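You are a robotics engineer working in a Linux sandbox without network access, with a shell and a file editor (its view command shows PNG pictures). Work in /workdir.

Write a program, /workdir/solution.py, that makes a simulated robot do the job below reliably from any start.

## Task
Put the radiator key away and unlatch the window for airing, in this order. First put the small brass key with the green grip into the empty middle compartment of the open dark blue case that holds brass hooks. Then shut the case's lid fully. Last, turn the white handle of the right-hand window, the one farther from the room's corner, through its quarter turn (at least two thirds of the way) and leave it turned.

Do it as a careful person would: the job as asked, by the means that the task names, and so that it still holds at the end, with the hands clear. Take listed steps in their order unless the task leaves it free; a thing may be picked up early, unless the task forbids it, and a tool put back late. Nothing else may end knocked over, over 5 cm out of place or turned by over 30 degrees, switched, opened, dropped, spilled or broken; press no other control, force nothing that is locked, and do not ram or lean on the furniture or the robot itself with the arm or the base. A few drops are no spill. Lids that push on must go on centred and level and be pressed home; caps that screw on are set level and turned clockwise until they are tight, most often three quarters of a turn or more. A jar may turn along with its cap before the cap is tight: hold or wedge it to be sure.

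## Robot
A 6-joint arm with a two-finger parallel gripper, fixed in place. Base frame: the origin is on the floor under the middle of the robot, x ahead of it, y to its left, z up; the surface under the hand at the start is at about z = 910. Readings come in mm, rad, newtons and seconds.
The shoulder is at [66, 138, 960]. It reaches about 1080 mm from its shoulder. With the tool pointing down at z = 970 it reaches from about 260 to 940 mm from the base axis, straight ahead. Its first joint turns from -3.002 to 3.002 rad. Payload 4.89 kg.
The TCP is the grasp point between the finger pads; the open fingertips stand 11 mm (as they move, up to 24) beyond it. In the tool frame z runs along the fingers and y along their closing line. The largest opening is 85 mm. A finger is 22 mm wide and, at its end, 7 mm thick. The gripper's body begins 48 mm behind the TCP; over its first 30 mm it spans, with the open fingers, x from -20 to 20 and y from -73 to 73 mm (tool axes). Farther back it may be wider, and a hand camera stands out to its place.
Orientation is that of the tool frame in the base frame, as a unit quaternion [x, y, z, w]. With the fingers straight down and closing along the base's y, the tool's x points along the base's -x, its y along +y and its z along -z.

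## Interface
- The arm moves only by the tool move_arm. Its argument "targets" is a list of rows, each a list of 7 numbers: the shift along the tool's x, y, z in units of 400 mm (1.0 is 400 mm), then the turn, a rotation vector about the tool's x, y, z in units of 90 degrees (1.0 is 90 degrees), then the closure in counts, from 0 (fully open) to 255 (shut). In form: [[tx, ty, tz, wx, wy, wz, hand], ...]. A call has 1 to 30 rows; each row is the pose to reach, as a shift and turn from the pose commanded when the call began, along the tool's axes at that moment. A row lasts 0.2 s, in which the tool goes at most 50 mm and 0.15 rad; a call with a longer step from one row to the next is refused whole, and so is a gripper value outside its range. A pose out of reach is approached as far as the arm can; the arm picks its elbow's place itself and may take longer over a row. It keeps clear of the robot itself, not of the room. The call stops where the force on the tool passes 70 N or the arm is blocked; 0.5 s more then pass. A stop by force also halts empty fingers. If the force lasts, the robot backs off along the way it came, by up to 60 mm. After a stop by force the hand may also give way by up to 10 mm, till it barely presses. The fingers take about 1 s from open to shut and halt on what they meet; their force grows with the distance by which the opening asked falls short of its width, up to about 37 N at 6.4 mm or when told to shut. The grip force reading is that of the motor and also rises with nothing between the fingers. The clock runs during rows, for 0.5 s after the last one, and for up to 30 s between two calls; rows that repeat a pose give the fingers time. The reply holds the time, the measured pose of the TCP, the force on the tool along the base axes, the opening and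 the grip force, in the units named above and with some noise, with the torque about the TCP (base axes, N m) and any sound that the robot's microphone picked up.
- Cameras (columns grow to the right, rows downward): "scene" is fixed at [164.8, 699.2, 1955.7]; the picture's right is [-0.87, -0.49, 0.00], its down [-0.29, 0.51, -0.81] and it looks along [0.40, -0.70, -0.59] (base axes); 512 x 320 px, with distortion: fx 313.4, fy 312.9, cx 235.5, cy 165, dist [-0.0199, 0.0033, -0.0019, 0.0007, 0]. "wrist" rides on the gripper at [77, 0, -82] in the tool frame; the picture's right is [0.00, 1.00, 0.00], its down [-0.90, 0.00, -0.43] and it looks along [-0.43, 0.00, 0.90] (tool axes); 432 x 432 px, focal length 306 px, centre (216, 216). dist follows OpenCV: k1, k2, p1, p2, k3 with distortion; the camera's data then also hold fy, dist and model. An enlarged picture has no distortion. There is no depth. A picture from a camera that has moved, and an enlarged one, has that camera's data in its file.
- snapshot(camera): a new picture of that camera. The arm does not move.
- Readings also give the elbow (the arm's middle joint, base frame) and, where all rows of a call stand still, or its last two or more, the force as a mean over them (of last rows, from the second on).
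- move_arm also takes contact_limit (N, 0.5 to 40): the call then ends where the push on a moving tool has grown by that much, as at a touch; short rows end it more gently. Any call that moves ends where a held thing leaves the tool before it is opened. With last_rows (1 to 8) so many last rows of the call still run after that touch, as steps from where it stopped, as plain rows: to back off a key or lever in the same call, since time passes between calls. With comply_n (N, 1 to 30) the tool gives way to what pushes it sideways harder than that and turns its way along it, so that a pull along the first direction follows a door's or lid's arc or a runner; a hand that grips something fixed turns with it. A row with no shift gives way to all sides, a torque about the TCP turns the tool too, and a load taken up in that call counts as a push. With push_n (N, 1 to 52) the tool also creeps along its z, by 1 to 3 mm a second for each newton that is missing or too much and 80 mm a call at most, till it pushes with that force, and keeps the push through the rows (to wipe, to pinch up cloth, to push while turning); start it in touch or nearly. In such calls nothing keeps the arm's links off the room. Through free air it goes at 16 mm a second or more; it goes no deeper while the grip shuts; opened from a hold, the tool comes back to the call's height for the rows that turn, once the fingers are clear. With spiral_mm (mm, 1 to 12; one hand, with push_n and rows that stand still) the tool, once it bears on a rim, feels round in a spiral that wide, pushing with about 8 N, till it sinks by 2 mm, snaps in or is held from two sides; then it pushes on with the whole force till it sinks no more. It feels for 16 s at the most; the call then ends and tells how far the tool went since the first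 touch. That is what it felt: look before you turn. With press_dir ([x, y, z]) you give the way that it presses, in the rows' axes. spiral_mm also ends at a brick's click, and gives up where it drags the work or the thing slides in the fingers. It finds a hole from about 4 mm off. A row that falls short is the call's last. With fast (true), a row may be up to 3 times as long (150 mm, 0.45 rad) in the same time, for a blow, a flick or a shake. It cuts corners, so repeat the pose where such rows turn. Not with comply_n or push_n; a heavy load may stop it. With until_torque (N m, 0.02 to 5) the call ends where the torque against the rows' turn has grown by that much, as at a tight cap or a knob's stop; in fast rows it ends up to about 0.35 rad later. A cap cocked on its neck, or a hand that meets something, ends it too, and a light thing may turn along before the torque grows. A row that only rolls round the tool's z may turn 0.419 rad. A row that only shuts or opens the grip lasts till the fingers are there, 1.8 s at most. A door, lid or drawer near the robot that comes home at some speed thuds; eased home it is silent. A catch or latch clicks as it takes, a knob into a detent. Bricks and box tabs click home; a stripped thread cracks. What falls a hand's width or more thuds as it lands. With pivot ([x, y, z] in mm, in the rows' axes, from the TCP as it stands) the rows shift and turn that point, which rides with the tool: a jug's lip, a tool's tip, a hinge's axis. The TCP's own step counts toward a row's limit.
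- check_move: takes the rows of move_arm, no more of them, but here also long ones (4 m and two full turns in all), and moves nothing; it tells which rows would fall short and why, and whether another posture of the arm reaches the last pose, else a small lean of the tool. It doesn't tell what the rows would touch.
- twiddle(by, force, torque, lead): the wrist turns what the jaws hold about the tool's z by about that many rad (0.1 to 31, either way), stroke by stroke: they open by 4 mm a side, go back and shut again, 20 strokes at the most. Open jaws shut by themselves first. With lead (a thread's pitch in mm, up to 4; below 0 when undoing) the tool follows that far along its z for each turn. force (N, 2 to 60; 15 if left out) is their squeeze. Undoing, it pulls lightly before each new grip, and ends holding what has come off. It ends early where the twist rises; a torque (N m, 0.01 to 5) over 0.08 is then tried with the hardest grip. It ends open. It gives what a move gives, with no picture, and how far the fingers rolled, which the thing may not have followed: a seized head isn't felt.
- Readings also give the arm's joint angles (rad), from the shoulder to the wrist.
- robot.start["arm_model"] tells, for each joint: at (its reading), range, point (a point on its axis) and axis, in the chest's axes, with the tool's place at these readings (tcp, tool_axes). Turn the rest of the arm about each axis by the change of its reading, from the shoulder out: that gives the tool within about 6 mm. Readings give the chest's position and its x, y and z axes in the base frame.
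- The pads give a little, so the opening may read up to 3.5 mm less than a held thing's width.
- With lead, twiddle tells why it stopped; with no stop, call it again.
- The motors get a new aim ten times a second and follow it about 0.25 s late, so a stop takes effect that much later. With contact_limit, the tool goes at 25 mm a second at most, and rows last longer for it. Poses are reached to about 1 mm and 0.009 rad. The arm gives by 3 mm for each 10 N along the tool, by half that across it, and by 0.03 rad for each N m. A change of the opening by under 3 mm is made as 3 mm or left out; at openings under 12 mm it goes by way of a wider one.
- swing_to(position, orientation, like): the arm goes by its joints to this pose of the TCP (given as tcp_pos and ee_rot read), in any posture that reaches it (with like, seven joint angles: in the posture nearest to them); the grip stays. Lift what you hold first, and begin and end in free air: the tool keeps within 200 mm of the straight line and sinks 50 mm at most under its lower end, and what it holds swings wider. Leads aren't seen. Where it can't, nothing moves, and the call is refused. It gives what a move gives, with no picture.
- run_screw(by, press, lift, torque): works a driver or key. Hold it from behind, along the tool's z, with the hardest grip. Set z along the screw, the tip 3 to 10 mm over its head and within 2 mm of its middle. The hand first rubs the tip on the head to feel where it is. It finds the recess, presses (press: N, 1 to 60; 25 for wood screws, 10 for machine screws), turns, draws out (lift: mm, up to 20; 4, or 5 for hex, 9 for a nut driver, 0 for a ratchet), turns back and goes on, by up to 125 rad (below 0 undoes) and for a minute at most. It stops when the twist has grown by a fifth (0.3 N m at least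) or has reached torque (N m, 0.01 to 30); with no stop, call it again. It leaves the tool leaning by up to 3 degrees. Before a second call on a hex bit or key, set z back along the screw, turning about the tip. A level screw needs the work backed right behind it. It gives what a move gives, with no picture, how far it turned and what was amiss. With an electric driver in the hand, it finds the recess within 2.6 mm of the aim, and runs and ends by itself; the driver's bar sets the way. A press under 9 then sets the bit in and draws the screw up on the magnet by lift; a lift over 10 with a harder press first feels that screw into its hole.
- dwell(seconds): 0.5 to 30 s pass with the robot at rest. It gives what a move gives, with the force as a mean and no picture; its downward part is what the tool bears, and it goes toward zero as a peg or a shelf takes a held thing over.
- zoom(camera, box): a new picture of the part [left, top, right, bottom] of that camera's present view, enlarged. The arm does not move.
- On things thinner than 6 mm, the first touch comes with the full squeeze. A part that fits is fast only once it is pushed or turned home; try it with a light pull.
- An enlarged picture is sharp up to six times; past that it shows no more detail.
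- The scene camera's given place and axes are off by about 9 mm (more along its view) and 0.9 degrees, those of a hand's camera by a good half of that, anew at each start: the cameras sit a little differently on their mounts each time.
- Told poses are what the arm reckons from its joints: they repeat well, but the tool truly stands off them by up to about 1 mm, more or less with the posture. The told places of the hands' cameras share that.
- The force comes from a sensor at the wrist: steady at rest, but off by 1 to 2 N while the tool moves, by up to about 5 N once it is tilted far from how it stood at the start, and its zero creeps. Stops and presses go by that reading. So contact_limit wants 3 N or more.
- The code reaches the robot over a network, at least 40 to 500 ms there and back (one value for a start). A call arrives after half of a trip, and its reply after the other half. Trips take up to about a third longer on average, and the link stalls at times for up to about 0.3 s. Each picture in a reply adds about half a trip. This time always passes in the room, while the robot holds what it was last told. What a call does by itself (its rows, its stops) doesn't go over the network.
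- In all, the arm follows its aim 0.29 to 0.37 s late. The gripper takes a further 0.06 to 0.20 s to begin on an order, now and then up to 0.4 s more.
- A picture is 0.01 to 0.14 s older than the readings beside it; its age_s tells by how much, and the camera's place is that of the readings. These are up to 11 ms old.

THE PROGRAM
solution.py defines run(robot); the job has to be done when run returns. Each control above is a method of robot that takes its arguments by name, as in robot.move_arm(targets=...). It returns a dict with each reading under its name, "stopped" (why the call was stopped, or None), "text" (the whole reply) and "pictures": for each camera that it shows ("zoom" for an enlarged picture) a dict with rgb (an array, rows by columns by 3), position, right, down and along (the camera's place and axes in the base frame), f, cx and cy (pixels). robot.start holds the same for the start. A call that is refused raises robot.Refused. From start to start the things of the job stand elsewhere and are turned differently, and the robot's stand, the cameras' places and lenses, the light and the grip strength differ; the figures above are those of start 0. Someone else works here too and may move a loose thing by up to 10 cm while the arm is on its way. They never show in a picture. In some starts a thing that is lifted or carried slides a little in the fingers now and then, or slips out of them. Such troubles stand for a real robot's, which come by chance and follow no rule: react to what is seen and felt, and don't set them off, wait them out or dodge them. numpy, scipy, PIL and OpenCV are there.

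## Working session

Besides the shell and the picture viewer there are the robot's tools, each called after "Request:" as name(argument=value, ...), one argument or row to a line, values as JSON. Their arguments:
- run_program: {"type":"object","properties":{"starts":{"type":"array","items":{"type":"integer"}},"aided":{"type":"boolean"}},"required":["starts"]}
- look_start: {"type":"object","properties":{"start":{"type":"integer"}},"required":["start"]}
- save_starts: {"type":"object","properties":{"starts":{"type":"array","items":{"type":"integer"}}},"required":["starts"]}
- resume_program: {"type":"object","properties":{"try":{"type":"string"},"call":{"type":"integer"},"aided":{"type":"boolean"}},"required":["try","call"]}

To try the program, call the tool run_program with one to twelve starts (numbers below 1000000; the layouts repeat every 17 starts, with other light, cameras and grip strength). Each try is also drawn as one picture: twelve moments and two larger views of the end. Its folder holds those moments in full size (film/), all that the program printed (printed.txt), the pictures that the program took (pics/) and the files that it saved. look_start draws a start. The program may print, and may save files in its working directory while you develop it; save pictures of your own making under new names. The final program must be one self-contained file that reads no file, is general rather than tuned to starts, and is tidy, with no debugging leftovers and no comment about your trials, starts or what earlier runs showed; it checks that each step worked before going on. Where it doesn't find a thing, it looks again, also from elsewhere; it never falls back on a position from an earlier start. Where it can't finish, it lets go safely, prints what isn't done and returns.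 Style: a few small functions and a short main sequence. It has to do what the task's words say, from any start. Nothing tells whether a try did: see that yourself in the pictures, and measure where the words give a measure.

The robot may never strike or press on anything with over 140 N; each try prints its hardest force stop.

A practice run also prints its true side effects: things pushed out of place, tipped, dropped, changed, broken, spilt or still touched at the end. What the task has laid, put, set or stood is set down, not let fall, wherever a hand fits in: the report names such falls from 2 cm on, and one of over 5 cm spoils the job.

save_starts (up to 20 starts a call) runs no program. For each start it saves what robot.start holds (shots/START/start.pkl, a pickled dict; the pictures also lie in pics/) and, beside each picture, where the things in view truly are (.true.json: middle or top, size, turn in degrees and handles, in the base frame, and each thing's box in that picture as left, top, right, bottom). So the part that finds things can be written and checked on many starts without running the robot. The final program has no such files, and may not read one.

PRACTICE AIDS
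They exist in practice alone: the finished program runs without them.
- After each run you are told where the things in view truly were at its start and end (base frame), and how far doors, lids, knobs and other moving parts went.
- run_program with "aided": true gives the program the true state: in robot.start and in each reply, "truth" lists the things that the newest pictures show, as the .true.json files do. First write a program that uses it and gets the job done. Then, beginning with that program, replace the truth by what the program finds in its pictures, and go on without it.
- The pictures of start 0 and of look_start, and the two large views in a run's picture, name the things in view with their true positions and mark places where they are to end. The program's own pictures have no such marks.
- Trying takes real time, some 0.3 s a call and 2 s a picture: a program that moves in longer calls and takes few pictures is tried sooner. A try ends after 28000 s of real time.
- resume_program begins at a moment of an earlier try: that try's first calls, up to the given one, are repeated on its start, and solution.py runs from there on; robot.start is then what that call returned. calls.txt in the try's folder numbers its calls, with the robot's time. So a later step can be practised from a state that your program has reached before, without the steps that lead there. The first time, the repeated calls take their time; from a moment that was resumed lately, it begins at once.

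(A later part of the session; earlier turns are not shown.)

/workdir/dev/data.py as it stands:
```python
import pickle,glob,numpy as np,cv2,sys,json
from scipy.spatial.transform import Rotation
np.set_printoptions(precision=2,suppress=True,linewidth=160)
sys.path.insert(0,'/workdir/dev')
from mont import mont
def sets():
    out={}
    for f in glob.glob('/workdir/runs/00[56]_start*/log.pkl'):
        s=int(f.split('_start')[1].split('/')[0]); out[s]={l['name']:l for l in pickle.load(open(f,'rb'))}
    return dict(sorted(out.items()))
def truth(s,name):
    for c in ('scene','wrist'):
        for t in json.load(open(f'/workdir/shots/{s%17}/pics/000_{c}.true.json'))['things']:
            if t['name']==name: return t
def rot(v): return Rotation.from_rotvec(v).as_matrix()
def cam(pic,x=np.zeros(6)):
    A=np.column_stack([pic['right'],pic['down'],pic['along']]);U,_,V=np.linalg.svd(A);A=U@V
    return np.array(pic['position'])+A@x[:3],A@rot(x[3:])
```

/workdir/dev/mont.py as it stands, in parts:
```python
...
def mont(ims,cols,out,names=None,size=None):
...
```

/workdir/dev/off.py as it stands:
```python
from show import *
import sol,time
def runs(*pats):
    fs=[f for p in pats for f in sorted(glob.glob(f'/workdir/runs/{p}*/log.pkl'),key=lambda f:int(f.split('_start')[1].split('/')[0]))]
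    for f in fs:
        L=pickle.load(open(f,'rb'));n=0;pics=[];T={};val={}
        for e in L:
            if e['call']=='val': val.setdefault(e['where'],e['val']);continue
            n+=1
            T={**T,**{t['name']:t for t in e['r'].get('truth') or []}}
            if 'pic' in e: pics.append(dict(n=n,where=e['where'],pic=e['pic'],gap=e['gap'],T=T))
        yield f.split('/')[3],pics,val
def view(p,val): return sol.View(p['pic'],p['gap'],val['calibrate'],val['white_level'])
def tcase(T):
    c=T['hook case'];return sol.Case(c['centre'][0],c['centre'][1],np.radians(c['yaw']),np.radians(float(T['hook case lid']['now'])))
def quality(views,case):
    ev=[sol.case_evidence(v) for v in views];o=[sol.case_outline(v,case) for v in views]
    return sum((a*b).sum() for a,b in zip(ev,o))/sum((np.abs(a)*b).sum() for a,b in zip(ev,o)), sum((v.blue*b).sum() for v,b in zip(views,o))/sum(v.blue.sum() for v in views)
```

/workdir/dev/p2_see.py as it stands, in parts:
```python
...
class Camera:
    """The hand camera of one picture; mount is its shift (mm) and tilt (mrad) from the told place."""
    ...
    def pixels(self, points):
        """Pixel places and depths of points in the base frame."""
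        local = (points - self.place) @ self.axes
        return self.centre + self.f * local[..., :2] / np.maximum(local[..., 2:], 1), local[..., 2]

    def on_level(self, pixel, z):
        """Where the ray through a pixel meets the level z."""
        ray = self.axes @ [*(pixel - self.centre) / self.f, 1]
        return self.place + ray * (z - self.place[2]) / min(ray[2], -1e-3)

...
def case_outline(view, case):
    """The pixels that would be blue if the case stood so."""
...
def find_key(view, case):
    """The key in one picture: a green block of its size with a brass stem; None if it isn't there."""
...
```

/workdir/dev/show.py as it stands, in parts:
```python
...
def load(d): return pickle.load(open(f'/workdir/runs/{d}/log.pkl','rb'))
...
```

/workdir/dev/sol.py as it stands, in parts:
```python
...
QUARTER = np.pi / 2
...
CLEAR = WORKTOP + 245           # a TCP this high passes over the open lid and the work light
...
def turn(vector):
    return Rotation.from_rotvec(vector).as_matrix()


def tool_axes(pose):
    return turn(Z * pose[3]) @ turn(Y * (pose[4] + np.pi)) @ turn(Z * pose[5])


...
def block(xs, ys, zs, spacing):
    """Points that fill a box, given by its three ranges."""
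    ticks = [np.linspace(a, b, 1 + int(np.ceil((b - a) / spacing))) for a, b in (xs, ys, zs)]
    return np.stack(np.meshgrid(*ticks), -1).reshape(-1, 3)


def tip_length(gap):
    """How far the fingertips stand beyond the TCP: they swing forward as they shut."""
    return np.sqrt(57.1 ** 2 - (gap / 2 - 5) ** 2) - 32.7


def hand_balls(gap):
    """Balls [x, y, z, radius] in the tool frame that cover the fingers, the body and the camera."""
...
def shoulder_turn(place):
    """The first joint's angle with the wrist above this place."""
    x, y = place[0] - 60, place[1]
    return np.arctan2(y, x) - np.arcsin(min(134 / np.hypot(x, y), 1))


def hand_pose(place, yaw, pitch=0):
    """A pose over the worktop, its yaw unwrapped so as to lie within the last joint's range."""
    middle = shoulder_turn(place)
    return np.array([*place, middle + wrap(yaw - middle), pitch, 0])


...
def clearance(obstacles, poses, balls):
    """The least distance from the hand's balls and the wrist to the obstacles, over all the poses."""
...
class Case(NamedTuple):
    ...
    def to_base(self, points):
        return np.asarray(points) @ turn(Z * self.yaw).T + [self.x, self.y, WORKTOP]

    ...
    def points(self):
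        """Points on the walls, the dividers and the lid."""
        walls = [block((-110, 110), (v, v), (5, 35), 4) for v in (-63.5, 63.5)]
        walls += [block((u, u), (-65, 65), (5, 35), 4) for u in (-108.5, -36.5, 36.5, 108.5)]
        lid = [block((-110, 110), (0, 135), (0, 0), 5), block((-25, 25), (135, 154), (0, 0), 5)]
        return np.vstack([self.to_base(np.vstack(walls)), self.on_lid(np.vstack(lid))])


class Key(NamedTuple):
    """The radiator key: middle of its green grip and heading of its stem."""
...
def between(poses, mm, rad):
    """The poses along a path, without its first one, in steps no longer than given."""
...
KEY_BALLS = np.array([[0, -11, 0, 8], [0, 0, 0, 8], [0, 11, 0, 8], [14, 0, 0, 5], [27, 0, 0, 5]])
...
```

```bash
cd /workdir/dev; cat > t2.py <<'E'
from off import *
ims=[]
for name,pics,val in runs('011_start12','011_start10'):
    vs=[view(p,val) for p in pics[:4]];t=tcase(pics[3]['T'])
    for p,v in zip(pics,vs):
        im=p['pic']['rgb'].copy();o=sol.case_outline(v,t)>0
        im[v.blue&o]=(0,0,255);im[v.blue&~o]=(255,0,255);im[~v.blue&o]=im[~v.blue&o]//2+np.uint8([127,0,0])
        ims.append(im)
mont(ims,4,'/tmp/m.png',size=320)
E
python3 t2.py
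cat > t3.py <<'E'
from off import *
from scipy.optimize import least_squares
for name,pics,val in runs(*sys.argv[1:]):
    obs=[]
    for p in pics:
        if 'survey' not in p['where'] and 'approach' not in p['where']: continue
        k=sol.find_key(view(p,val),tcase(p['T']))
        if k is None: continue
        t=p['T']['radiator key'];c=np.array(t['centre'])+rot([0,0,np.radians(t['yaw'])])@[-11.6,0,0]
        if np.linalg.norm(k.place-c)<15: obs.append((p['pic'],view(p,val).pixels(k.place)[0],c,k.place-c))
    m=val['calibrate']
    res=lambda m: np.concatenate([(sol.Camera(pic,m).on_level(px,915)-c)[:2] for pic,px,c,_ in obs])
    x=least_squares(lambda x:np.r_[res(x),(x-m)*[.3,.3,.3,.05,.05]],m).x
    print(name,m.round(1),x.round(1),'err',np.linalg.norm([o[3] for o in obs],axis=1).round(1),'->',np.abs(res(x)).max().round(1))
E
python3 t3.py 009 010 011 012
```

```text
009_start0 [ -6.3  -0.4 -11.4  -5.   -9. ] [ -7.6   0.2 -12.4  -3.6  -6.7] err [0.4 1.1 2.1 0.7 0.7 1.1] -> 1.3
010_start1 [-1.1 -2.9  5.2  0.9 14.7] [-0.1 -3.4  6.1 -1.7 12.7] err [0.6 1.5 1.3 1.2 0.8 0.6 0.7] -> 0.5
010_start2 [ 1.4  3.  -1.6  3.2  8.6] [ 1.3  3.  -3.6  8.1 10.5] err [4.5 3.3 2.3 2.1 0.8 1.7 2.2 1.9 1.8] -> 2.1
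010_start3 [-3.  -1.4  0.4  5.2 -1.6] [-3.6 -0.5  1.6  7.4  1.2] err [1.4 1.5 0.5 0.8 0.8 0.6 0.4] -> 0.7
010_start4 [  0.5   0.9   0.3 -14.3  -8.4] [ 0.8  2.1  3.  -8.3 -8.2] err [2.1 3.4 2.  2.  0.7 0.6 0.4] -> 1.0
010_start5 [ 1.1  1.1 -1.5  1.4 -1.2] [ 0.8  1.  -2.1  1.3 -3. ] err [1.2 1.6 0.7 1.5 0.9 0.8 0.8 0.9 0.9 0.7] -> 0.8
010_start6 [-1.4  2.6  3.  -5.7  3.6] [-1.7  3.5  4.3 -1.6  5.2] err [1.1 1.9 0.8 1.9 0.6 0.1 0. ] -> 0.8
010_start7 [-1.7  0.3 -1.5  1.  -0.7] [-0.5  0.9  0.6  2.8 -3.7] err [1.5 2.1 0.4 0.5 1.  0.9 0.3] -> 1.3
010_start8 [-2.4  0.1  3.3 -0.9  9.7] [-2.4 -0.9  5.8 -2.1 11. ] err [1.6 2.1 2.  0.6 0.3 3.5 1.4 1.1 1.4] -> 2.1
011_start9 [-4.1  0.8 -4.2 -0.3  3.4] [-5.2 -0.2 -4.2 -1.4  4.8] err [0.6 0.4 1.  1.4 1.3] -> 0.4
011_start10 [ 1.9 -2.  -3.9  4.2 -3.6] [ 1.9 -2.4 -3.3  2.1 -3.1] err [1.1 0.8 1.  1.5 0.8 0.3 0.4] -> 0.7
011_start11 [-1.1 -3.1 -2.9 -5.5 -3.8] [-0.4 -3.5 -1.2 -7.  -8.5] err [2.4 2.9 2.2 0.8 0.2 0.6] -> 1.7
011_start12 [ -4.   -1.6   1.8 -11.6   4.3] [ -3.8  -1.7   2.1 -12.3   5.3] err [0.6 1.2 1.2 1.  1.8 0.6 0.7 0.1 0.5 0.2] -> 1.4
011_start13 [-2.3  0.3  2.7  1.1  1.6] [-4.4  0.4  5.4  2.9  5.4] err [0.9 1.3 2.  1.3 1.5 1.8] -> 0.7
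011_start14 [ 3.7 -4.  -0.3  8.8  1.5] [ 4.9 -4.6 -1.   7.3 -1.5] err [0.4 1.2 0.4 0.6 0.9 0.9] -> 1.0
011_start15 [ -1.4   4.9   7.3  -5.2 -14.5] [ -0.8   5.3   8.   -2.8 -12.2] err [2.4 2.3 1.9 1.6 1.8 1.5 0.9] -> 1.0
011_start16 [-1.6  0.5  1.4 -4.3  3.4] [-1.4 -1.5  1.7 -8.4  0.1] err [2.7 2.6 2.2 2.7 1.7 1.5 1.5] -> 1.9
012_start1000 [ 1.2 -0.   6.6  2.5 -5.3] [ 1.8 -0.3  7.4  4.3 -7.2] err [0.7 2.2 1.6 1.2 0.4 0.6 1.3] -> 1.0
012_start1001 [ 3.6  1.8  2.4 -3.7 -4.2] [ 5.1  2.7  4.  -2.6 -9.9] err [1.5 2.7 1.5 2.  1.2 1.1 0.7] -> 1.0
012_start1002 [ -6.   -1.2   2.3 -14.   -1.9] [ -5.7  -1.5   2.7 -16.4  -0.6] err [0.7 3.3 2.3 0.4 1.3 0.8 0.1] -> 1.6
012_start1003 [-6.4 -3.8  0.5 -6.2  2.1] [-6.5 -4.   1.3 -7.2  3.6] err [0.7 1.5 0.9 0.5 0.2 0.1] -> 0.5
012_start1004 [-1.1  2.1 -8.2  8.2 -0.8] [-1.3  0.9 -7.4  8.   2.4] err [3.4 1.8 1.7 1.8 1.4 1.2 1.9] -> 1.2
012_start1005 [-1.6 -1.3  5.4 15.1 -7.7] [-0.7 -3.1  4.7  9.7 -8.8] err [2.2 1.1 0.8 1.  1.1] -> 1.1
012_start1006 [ 1.5  1.4 -4.8  0.8 -6.5] [ 0.9  2.2 -3.   5.4 -3.2] err [1.8 3.8 1.8 1.9 0.5 0.3 0.3] -> 1.8
012_start1007 [-0.2  1.3  1.8 -2.2  2.7] [ 0.2  1.7  2.6 -1.2  1.1] err [1.2 0.5 0.5 0.8 0.9 0.6 2.1 0.6 1.3 0.  0.2 0.3] -> 0.8
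012_start1008 [ 3.7 -3.5  1.8 -3.5  8.2] [ 6.  -3.1  4.5 -0.1  1.2] err [3.1 3.8 3.  1.6 1.1 0.9 1.1] -> 1.1
012_start1009 [  0.5 -11.1   6.3  -1.3   1.5] [ 1.1 -9.1  8.   0.8 -2.8] err [2.1 2.6 1.7 2.5 1.8 1.7] -> 0.7
012_start1010 [  0.4  -0.3  -1.9 -15.1  -4.4] [ -0.6  -0.5  -1.5 -15.9  -2.2] err [1.5 0.9 0.6 1.1 0.3 0.4 0.4 0.6 0.2 0.1 0.8 0.5 1. ] -> 0.8
012_start1011 [ 0.5 -0.1 -1.   2.8 -3.7] [ 0.8  0.7 -0.5  1.6 -4.1] err [1.8 1.8 1.7 1.3 1.4 1. ] -> 0.8
```

View /tmp/m.png

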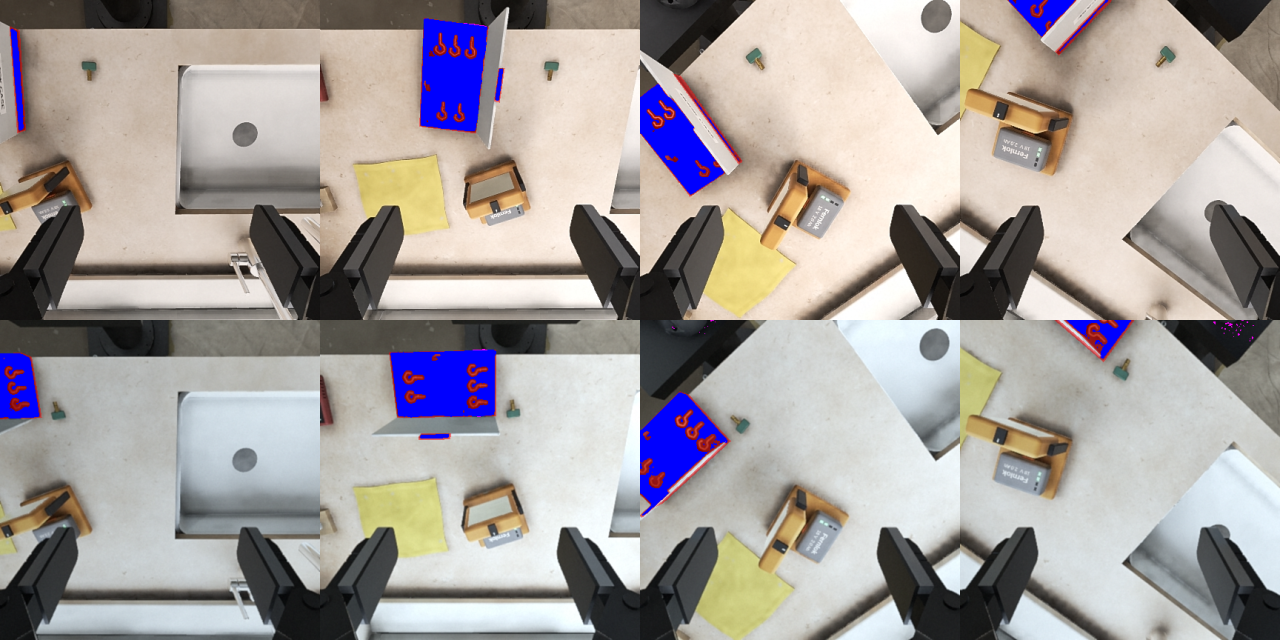

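```bash
cd /workdir/dev; cat > t4.py <<'E'
from show import *
for d in sys.argv[1:]:
  for f in sorted(glob.glob(f'/workdir/runs/{d}*/log.pkl'),key=lambda f:int(f.split('_start')[1].split('/')[0])):
    L=pickle.load(open(f,'rb'));rel=[];ts=[]
    for e in L:
        if e['call']!='move_arm': continue
        r=e['r'];T={t['name']:t for t in r.get('truth') or []}
        if 'radiator key' in T and r['finger_force']>10 and 25<r['finger_gap']<43:
            R=Rotation.from_quat(r['ee_rot']).as_matrix();k=T['radiator key']
            rel.append(np.r_[(np.array(k['centre'])-r['tcp_pos'])@R,k['tilt']]);ts.append(r['time'])
    if rel: print(f.split('/')[3],np.ptp(rel,axis=0).round(1),round(ts[-1]-ts[0]),end=' | ')
E
python3 t4.py 009 010 011 012; echo; python3 show.py 012_start1007 11 20 | cut -c1-180;  python3 show.py 012_start1010 11 20| cut -c1-180; python3 show.py 012_start1010 54 60| cut -c1-220; python3 show.py 010_start4 38 42| cut -c1-220;  python3 - <<'E'
import sys; sys.path.insert(0,'/workdir/dev')
from show import *
ims=[]
for d in ('012_start1007','012_start1010'):
    L=[e for e in load(d) if e['call']!='val']
    ims+=[L[n-1]['pic']['rgb'] for n in (12,14,16)]
mont(ims,3,'/tmp/m.png',size=330)
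E
```

```text
009_start0 [1.  0.6 1.  1. ] 19 | 010_start1 [0.7 1.  0.8 1. ] 19 | 010_start2 [0.9 1.1 0.5 1. ] 18 | 010_start3 [0.6 1.  6.8 7. ] 19 | 010_start4 [0.8 0.9 0.6 0. ] 19 | 010_start5 [ 0.6  0.5  1.  10. ] 18 | 010_start6 [0.9 0.4 0.6 1. ] 19 | 010_start7 [ 1.6  0.8  1.  10. ] 25 | 010_start8 [0.9 1.3 5.7 9. ] 19 | 011_start9 [0.9 0.8 0.7 1. ] 18 | 011_start10 [ 0.4  1.   0.7 10. ] 19 | 011_start11 [0.4 0.9 0.3 1. ] 19 | 011_start12 [0.6 1.1 0.8 1. ] 18 | 011_start13 [0.5 1.1 0.7 0. ] 19 | 011_start14 [0.9 1.4 0.6 1. ] 22 | 011_start15 [1.1 1.  0.6 1. ] 20 | 011_start16 [0.5 1.  4.8 8. ] 19 | 012_start1000 [0.5 0.5 0.5 0. ] 21 | 012_start1001 [1.  1.2 0.5 0. ] 20 | 012_start1002 [0.9 0.5 0.6 0. ] 19 | 012_start1003 [0.9 0.9 0.4 1. ] 20 | 012_start1004 [1.1 1.2 0.6 1. ] 18 | 012_start1005 [0.7 1.  0.5 0. ] 20 | 012_start1006 [0.9 0.7 0.8 1. ] 20 | 012_start1007 [0.7 0.6 1.5 3. ] 23 | 012_start1008 [ 0.7  0.6  0.3 10. ] 19 | 012_start1009 [0.4 1.1 0.7 1. ] 20 | 012_start1010 [0.8 0.7 0.8 1. ] 19 | 012_start1011 [ 1.2  0.6  1.  10. ] 18 | 
11 pick_key/approach_key 22.4 [537.9, 183.6, 1155.1] g 46.5  key:[545, 173, 915],-58,t0 case:[364, 223, 928],-98,t0 lid:100.3 handle:0.0
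12 PIC 
      = find_key ([538.72 182.07 915.  ] -0.99)
13 pick_key/approach_key 25.7 [538.9, 181.6, 1039.9] g 46.5  
14 PIC 
      = find_key ([538.83 181.94 915.  ] -1.01)
15 pick_key/approach_key 28.4 [539.2, 182.4, 975.1] g 46.5  key:[576, 218, 915],-76,t0 case:[364, 223, 928],-98,t0 lid:100.3 handle:0.0
16 PIC 
      = find_key None
17 back_off 31.9 [539.6, 182.3, 1154.9] g 46.5  
18 grip 33.8 [539.7, 182.3, 1154.8] g 85.2  
19 survey 38.8 [454.5, 180.1, 1379.1] g 85.2  
20 PIC 
11 pick_key/approach_key 22.8 [498.1, 15.9, 1155.1] g 54.5  key:[496, 9, 915],-17,t0 case:[375, -136, 928],18,t0 lid:100.0 handle:0.0
12 PIC 
      = find_key ([485.15  12.3  915.  ] 5.99)
13 pick_key/approach_key 26.0 [498.7, 17.6, 1039.8] g 54.5  
14 PIC 
      = find_key ([485.26  12.63 915.  ] 5.98)
15 pick_key/approach_key 28.6 [499.0, 17.5, 974.7] g 54.5  key:[519, -41, 915],2,t0 case:[375, -136, 928],18,t0 lid:100.0 handle:0.0
16 PIC key:[524, -53, 915],14,t0 case:[375, -136, 928],18,t0 lid:100.0 handle:0.0
      = find_key None
17 back_off 32.2 [498.5, 18.0, 1155.1] g 54.5  
18 grip 34.1 [498.5, 18.0, 1155.0] g 85.2  
19 survey 39.0 [453.9, 179.9, 1379.2] g 85.2  
20 PIC 
55 shut_lid 104.0 [337.2, -23.6, 1154.5] g 0.0  
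56 shut_lid 110.9 [387.5, -174.7, 998.8] g 0.0  key:[378, -142, 919],19,t0 case:[375, -136, 928],19,t0 lid:12.2 handle:0.0
57 shut_lid 112.4 [387.3, -176.7, 989.0] g 0.0  key:[378, -142, 919],19,t0 case:[375, -136, 928],19,t0 lid:7.4 handle:0.0
58 touch_down 118.0 [387.7, -176.7, 974.1] g 0.0 stopped in row 24: the force on the tool changed by as much as was ask heard: thud key:[378, -142, 919],19,t0 case:[375, -136, 928],19,t0 lid:-0.0 handle:0.0
59 rise 120.5 [387.8, -176.1, 1155.3] g 0.0  
60 grip 123.1 [387.9, -176.1, 1155.3] g 84.8  
38 shut_lid 65.9 [485.8, 207.8, 1154.7] g 0.0  key:[360, 222, 919],-98,t0 case:[364, 223, 928],-98,t0 lid:100.3 handle:0.0
39 shut_lid 72.7 [322.7, 230.7, 999.2] g 0.0  key:[360, 222, 919],-98,t0 case:[364, 223, 928],-98,t0 lid:11.8 handle:0.0
40 shut_lid 74.1 [321.2, 230.3, 989.0] g 0.0  key:[360, 222, 919],-98,t0 case:[364, 223, 928],-98,t0 lid:6.7 handle:0.0
41 touch_down 79.5 [321.5, 230.7, 975.4] g 0.0 stopped in row 23: the force on the tool changed by as much as was ask heard: thud key:[360, 222, 919],-98,t0 case:[364, 223, 928],-98,t0 lid:-0.0 handle:0.0
42 rise 81.6 [321.0, 230.6, 1155.3] g 0.0  
```

View /tmp/m.png

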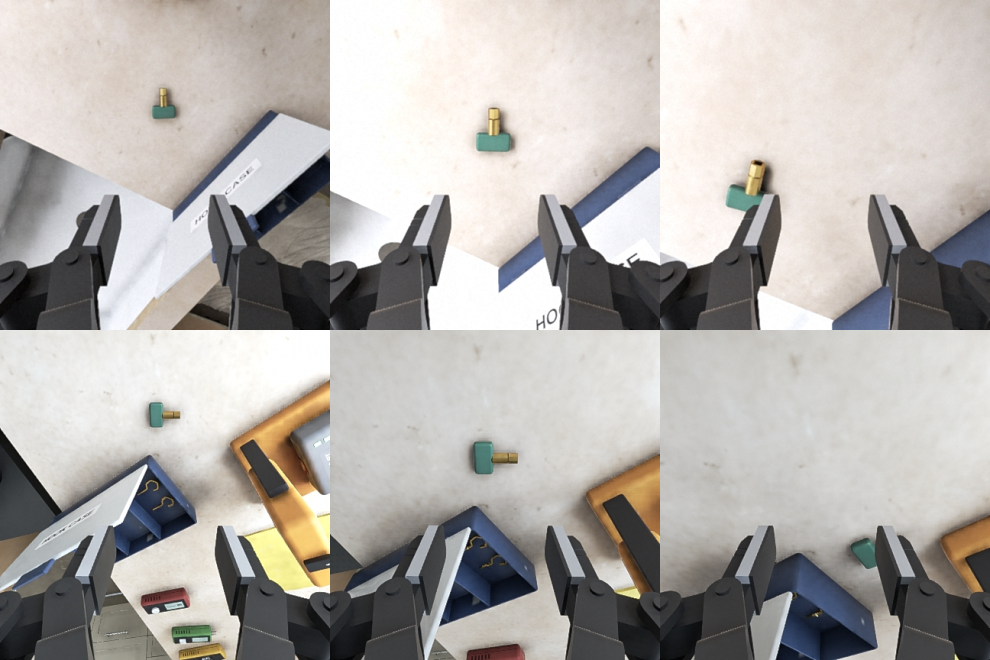

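```bash
cd /workdir/dev; python3 show.py 010_start3 20 30 | cut -c1-200;  python3 show.py 010_start8 28 38| cut -c1-200; python3 show.py 011_start16 20 30| cut -c1-200; python3 - <<'E'
import sys; sys.path.insert(0,'/workdir/dev')
from show import *
ims=[];names=[]
for d in ('010_start3','010_start8','011_start16','010_start1','009_start0','010_start7'):
    L=[e for e in load(d) if e['call']!='val' and 'pic' in e and 'set_key_down' in e['where']]
    ims+=[L[0]['pic']['rgb']];names.append(d)
mont(ims,3,'/tmp/m.png',names,size=400)
E
```

```text
20 pick_key/grip 29.3 [545.8, 217.0, 934.8] g 31.9  key:[535, 217, 915],178,t0 case:[378, -49, 928],-172,t0 lid:100.0 handle:0.0
21 set_key_down/rise 33.0 [546.6, 216.5, 1154.5] g 31.9  key:[536, 217, 1135],178,t0 case:[378, -49, 928],-172,t0 lid:100.0 handle:0.0
      = plan_release [385.55 -45.41 938.7    0.13   0.     0.  ]
23 set_key_down/watch_case 38.2 [374.3, -40.1, 1201.3] g 31.9  key:[364, -41, 1177],-172,t5 case:[378, -49, 928],-172,t0 lid:100.0 handle:0.0
24 PIC 
      = fit_case (376.16 -50.71 -3.01 1.72)
      = plan_release [385.03 -41.47 938.7    0.13   0.     0.  ]
26 set_key_down 43.5 [385.4, -41.0, 989.0] g 31.9  key:[375, -42, 963],-173,t7 case:[378, -49, 928],-172,t0 lid:100.0 handle:0.0
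27 set_key_down 45.8 [385.6, -41.2, 958.3] g 31.9  key:[375, -42, 932],-172,t7 case:[378, -49, 928],-172,t0 lid:100.0 handle:0.0
28 set_key_down/touch_down 48.0 [385.2, -41.1, 947.3] g 31.9 stopped in row 8: the force on the tool changed by as much as was aske key:[375, -42, 921],-172,t7 case:[378, -49, 928],-172,t0 lid:100.0 h
29 set_key_down/grip 49.2 [385.2, -41.1, 947.3] g 38.9  key:[374, -42, 919],-172,t0 case:[378, -49, 928],-172,t0 lid:100.0 handle:0.0
30 set_key_down 50.9 [385.0, -41.3, 983.5] g 38.9  
28 pick_key/grip 44.2 [553.8, 169.8, 935.1] g 32.0  key:[542, 166, 915],-163,t0 case:[427, -70, 928],41,t0 lid:100.0 handle:0.0
29 set_key_down/rise 48.1 [552.4, 170.4, 1154.4] g 32.0  key:[541, 167, 1134],-163,t1 case:[427, -70, 928],41,t0 lid:100.0 handle:0.0
      = plan_release [437.91 -66.39 938.8    0.74   0.     0.  ]
31 set_key_down/watch_case 53.2 [434.4, -76.9, 1201.2] g 32.0  key:[426, -85, 1181],-137,t0 case:[427, -70, 928],41,t0 lid:100.0 handle:0.0
32 PIC 
      = fit_case (427.23 -69.28 0.74 1.72)
      = plan_release [440.01 -68.38 938.8    0.74   0.     0.  ]
34 set_key_down 58.5 [439.5, -68.0, 988.5] g 32.0  key:[431, -76, 963],-137,t9 case:[427, -70, 928],41,t0 lid:100.0 handle:0.0
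35 set_key_down 60.7 [440.0, -68.6, 958.8] g 32.0  key:[431, -76, 933],-137,t8 case:[427, -70, 928],41,t0 lid:100.0 handle:0.0
36 set_key_down/touch_down 63.1 [440.2, -68.6, 947.4] g 32.0 stopped in row 8: the force on the tool changed by as much as was aske key:[432, -77, 922],-137,t8 case:[427, -70, 928],41,t0 lid:100.0 han
37 set_key_down/grip 64.5 [440.2, -68.6, 947.5] g 38.8  key:[431, -77, 919],-137,t0 case:[427, -70, 928],41,t0 lid:100.0 handle:0.0
38 set_key_down 66.4 [440.0, -68.3, 983.7] g 38.8  
20 pick_key/grip 30.9 [607.2, 240.1, 933.0] g 32.0  key:[607, 251, 915],97,t0 case:[368, 61, 928],-136,t0 lid:100.0 handle:0.0
21 set_key_down/rise 34.6 [607.4, 239.2, 1155.2] g 32.0  key:[606, 250, 1136],97,t2 case:[368, 61, 928],-136,t0 lid:100.0 handle:0.0
      = plan_release [359.55  56.54 937.     0.77   0.     0.  ]
23 set_key_down/watch_case 39.5 [363.5, 67.5, 1198.5] g 32.0  key:[372, 75, 1178],44,t4 case:[368, 61, 928],-136,t0 lid:100.0 handle:0.0
24 PIC 
      = fit_case (369.35 61.64 -2.37 1.74)
      = plan_release [359.39  57.52 937.     0.77   0.     0.  ]
26 set_key_down 45.2 [359.1, 58.7, 987.3] g 32.0  key:[368, 66, 967],44,t4 case:[368, 61, 928],-136,t0 lid:100.0 handle:0.0
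27 set_key_down 47.5 [359.5, 57.8, 957.5] g 32.0  key:[368, 65, 935],44,t8 case:[368, 61, 928],-136,t0 lid:100.0 handle:0.0
28 set_key_down/touch_down 49.9 [359.9, 56.8, 944.8] g 32.0 stopped in row 9: the force on the tool changed by as much as was aske key:[368, 64, 922],44,t8 case:[368, 61, 928],-136,t0 lid:100.0 handle
29 set_key_down/grip 51.3 [360.0, 56.8, 944.8] g 38.8  key:[368, 65, 919],44,t0 case:[368, 61, 928],-136,t0 lid:100.0 handle:0.0
30 set_key_down 53.1 [358.8, 57.0, 982.1] g 38.8  
```

View /tmp/m.png

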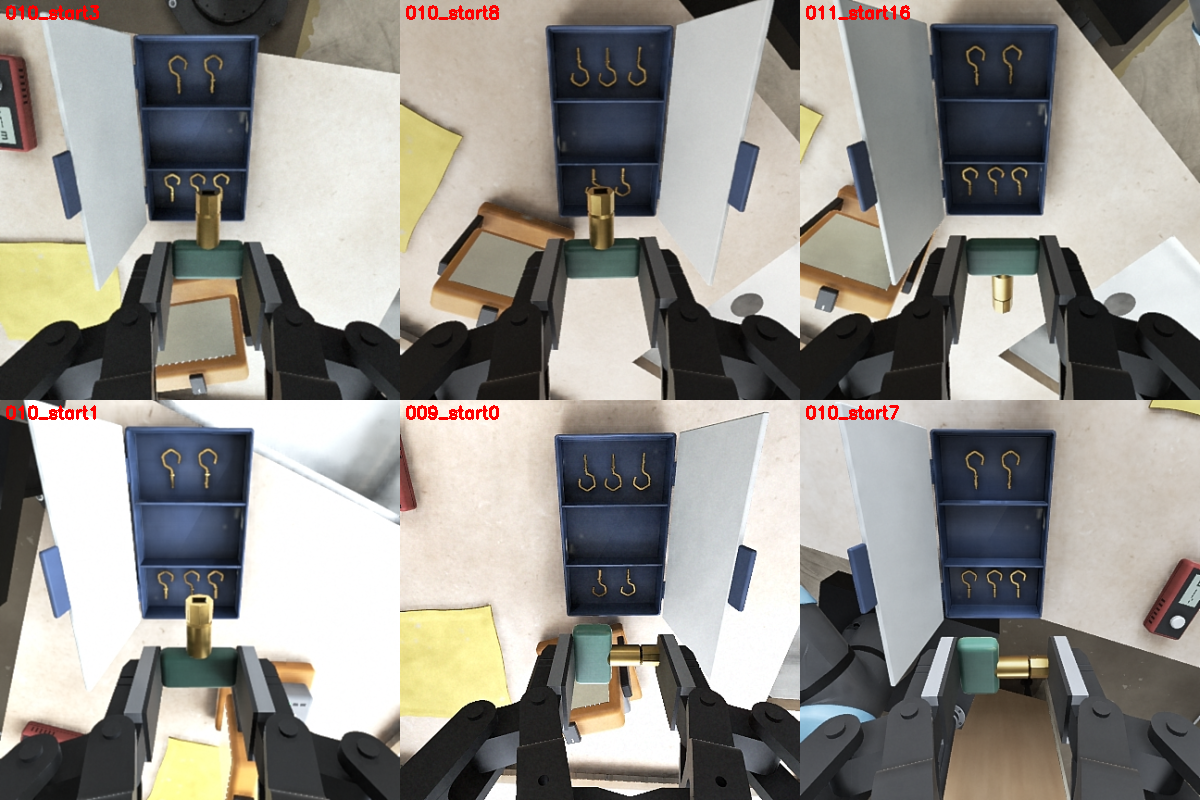

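```bash
cd /workdir/dev; cat > t5.py <<'E'
from off import *
from sol import *
import sol
rng=np.random.default_rng(0)
def gp(key,twist,width,offset,pitch):
    middle = key.place + turn(Z * key.yaw) @ X * offset
    pose = hand_pose(middle, key.yaw + twist, pitch)
    tips = tool_axes(pose) @ [5 * np.sign(pitch), 0, tip_length(width)]
    pose[:3] -= tips + Z * (4 - 6 * abs(np.sin(pitch)))
    return pose
def incl(pose):
    a=tool_axes(pose)[:,2]; return between([pose-np.r_[a*(CLEAR-pose[2])/-a[2],0,0,0],pose],25,1)
G0=[(0,32,0),(np.pi,32,0),(QUARTER,40,11.6),(-QUARTER,40,11.6)];G1=G0+[(0,9,22),(np.pi,9,22)]
res=[]
for name,pics,val in runs('009','010','011'):
    T=pics[3]['T'];case=tcase(T);k=T['radiator key'];light=val['find_obstacles']
    obs=cKDTree(np.vstack([case.points(),light]));lw=T['work light'];
    low=np.vstack([case.to_base(block((-110,110),(-65,65),(5,5),4)),block((-lw['size'][0]/2,lw['size'][0]/2),(-lw['size'][1]/2,lw['size'][1]/2),(0,0),4)@turn(Z*np.radians(lw['yaw'])).T+[*lw['centre'][:2],915]]);low=cKDTree(low)
    n=0;rows=[]
    while n<25:
        a=rng.uniform(0,7);d=rng.uniform(30,100);yaw=np.radians(k['yaw']+rng.uniform(-30,30))
        c=np.array(k['centre'])+d*np.array([np.cos(a),np.sin(a),0]);key=Key(c-turn(Z*yaw)@X*11.6,yaw)
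        if c[0]<295 or (low.query(key.place+KEY_BALLS[:,:3]@turn(Z*yaw).T)[0]-KEY_BALLS[:,3]).min()<3: continue
        n+=1;row=[]
        for G,P,way in ((G0,[0,10,-10,20,-20],way_down),(G1,[0,10,-10,20,-20],way_down),(G0,[0,10,-10,20,-20,30,-30,40,-40],incl),(G1,[0,10,-10,20,-20,30,-30,40,-40],incl)):
            best=-99
            if row and row[0]>8: row.append(row[0]);continue
            for g in G:
                for p in np.radians(P):
                    pose=gp(key,*g,p)
                    if abs(pose[3]-shoulder_turn(pose))>2.8 or p<-0.6: continue
                    best=max(best,clearance(obs,way(pose),hand_balls(g[1]+14)))
            row.append(best)
        rows.append(row)
    rows=np.array(rows);res.append(rows);print(name,(rows<2).sum(0),end=' | ')
res=np.vstack(res);print('\n',len(res),[(res<t).mean(0).round(3) for t in (-3,0,3,6)])
E
time python3 t5.py
```

```text
009_start0 [3 3 0 0] | 010_start1 [0 0 0 0] | 010_start2 [0 0 0 0] | 010_start3 [0 0 0 0] | 010_start4 [2 2 1 1] | 010_start5 [1 0 0 0] | 010_start6 [0 0 0 0] | 010_start7 [1 1 0 0] | 010_start8 [0 0 0 0] | 011_start9 [0 0 0 0] | 011_start10 [0 0 0 0] | 011_start11 [0 0 0 0] | 011_start12 [0 0 0 0] | 011_start13 [0 0 0 0] | 011_start14 [0 0 0 0] | 011_start15 [0 0 0 0] | 011_start16 [0 0 0 0] | 
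 425 [array([0.01, 0.01, 0.  , 0.  ]), array([0.02, 0.01, 0.  , 0.  ]), array([0.02, 0.02, 0.  , 0.  ]), array([0.03, 0.02, 0.01, 0.01])]
real	1m16.690s
user	1m15.684s
sys	0m0.887s
```

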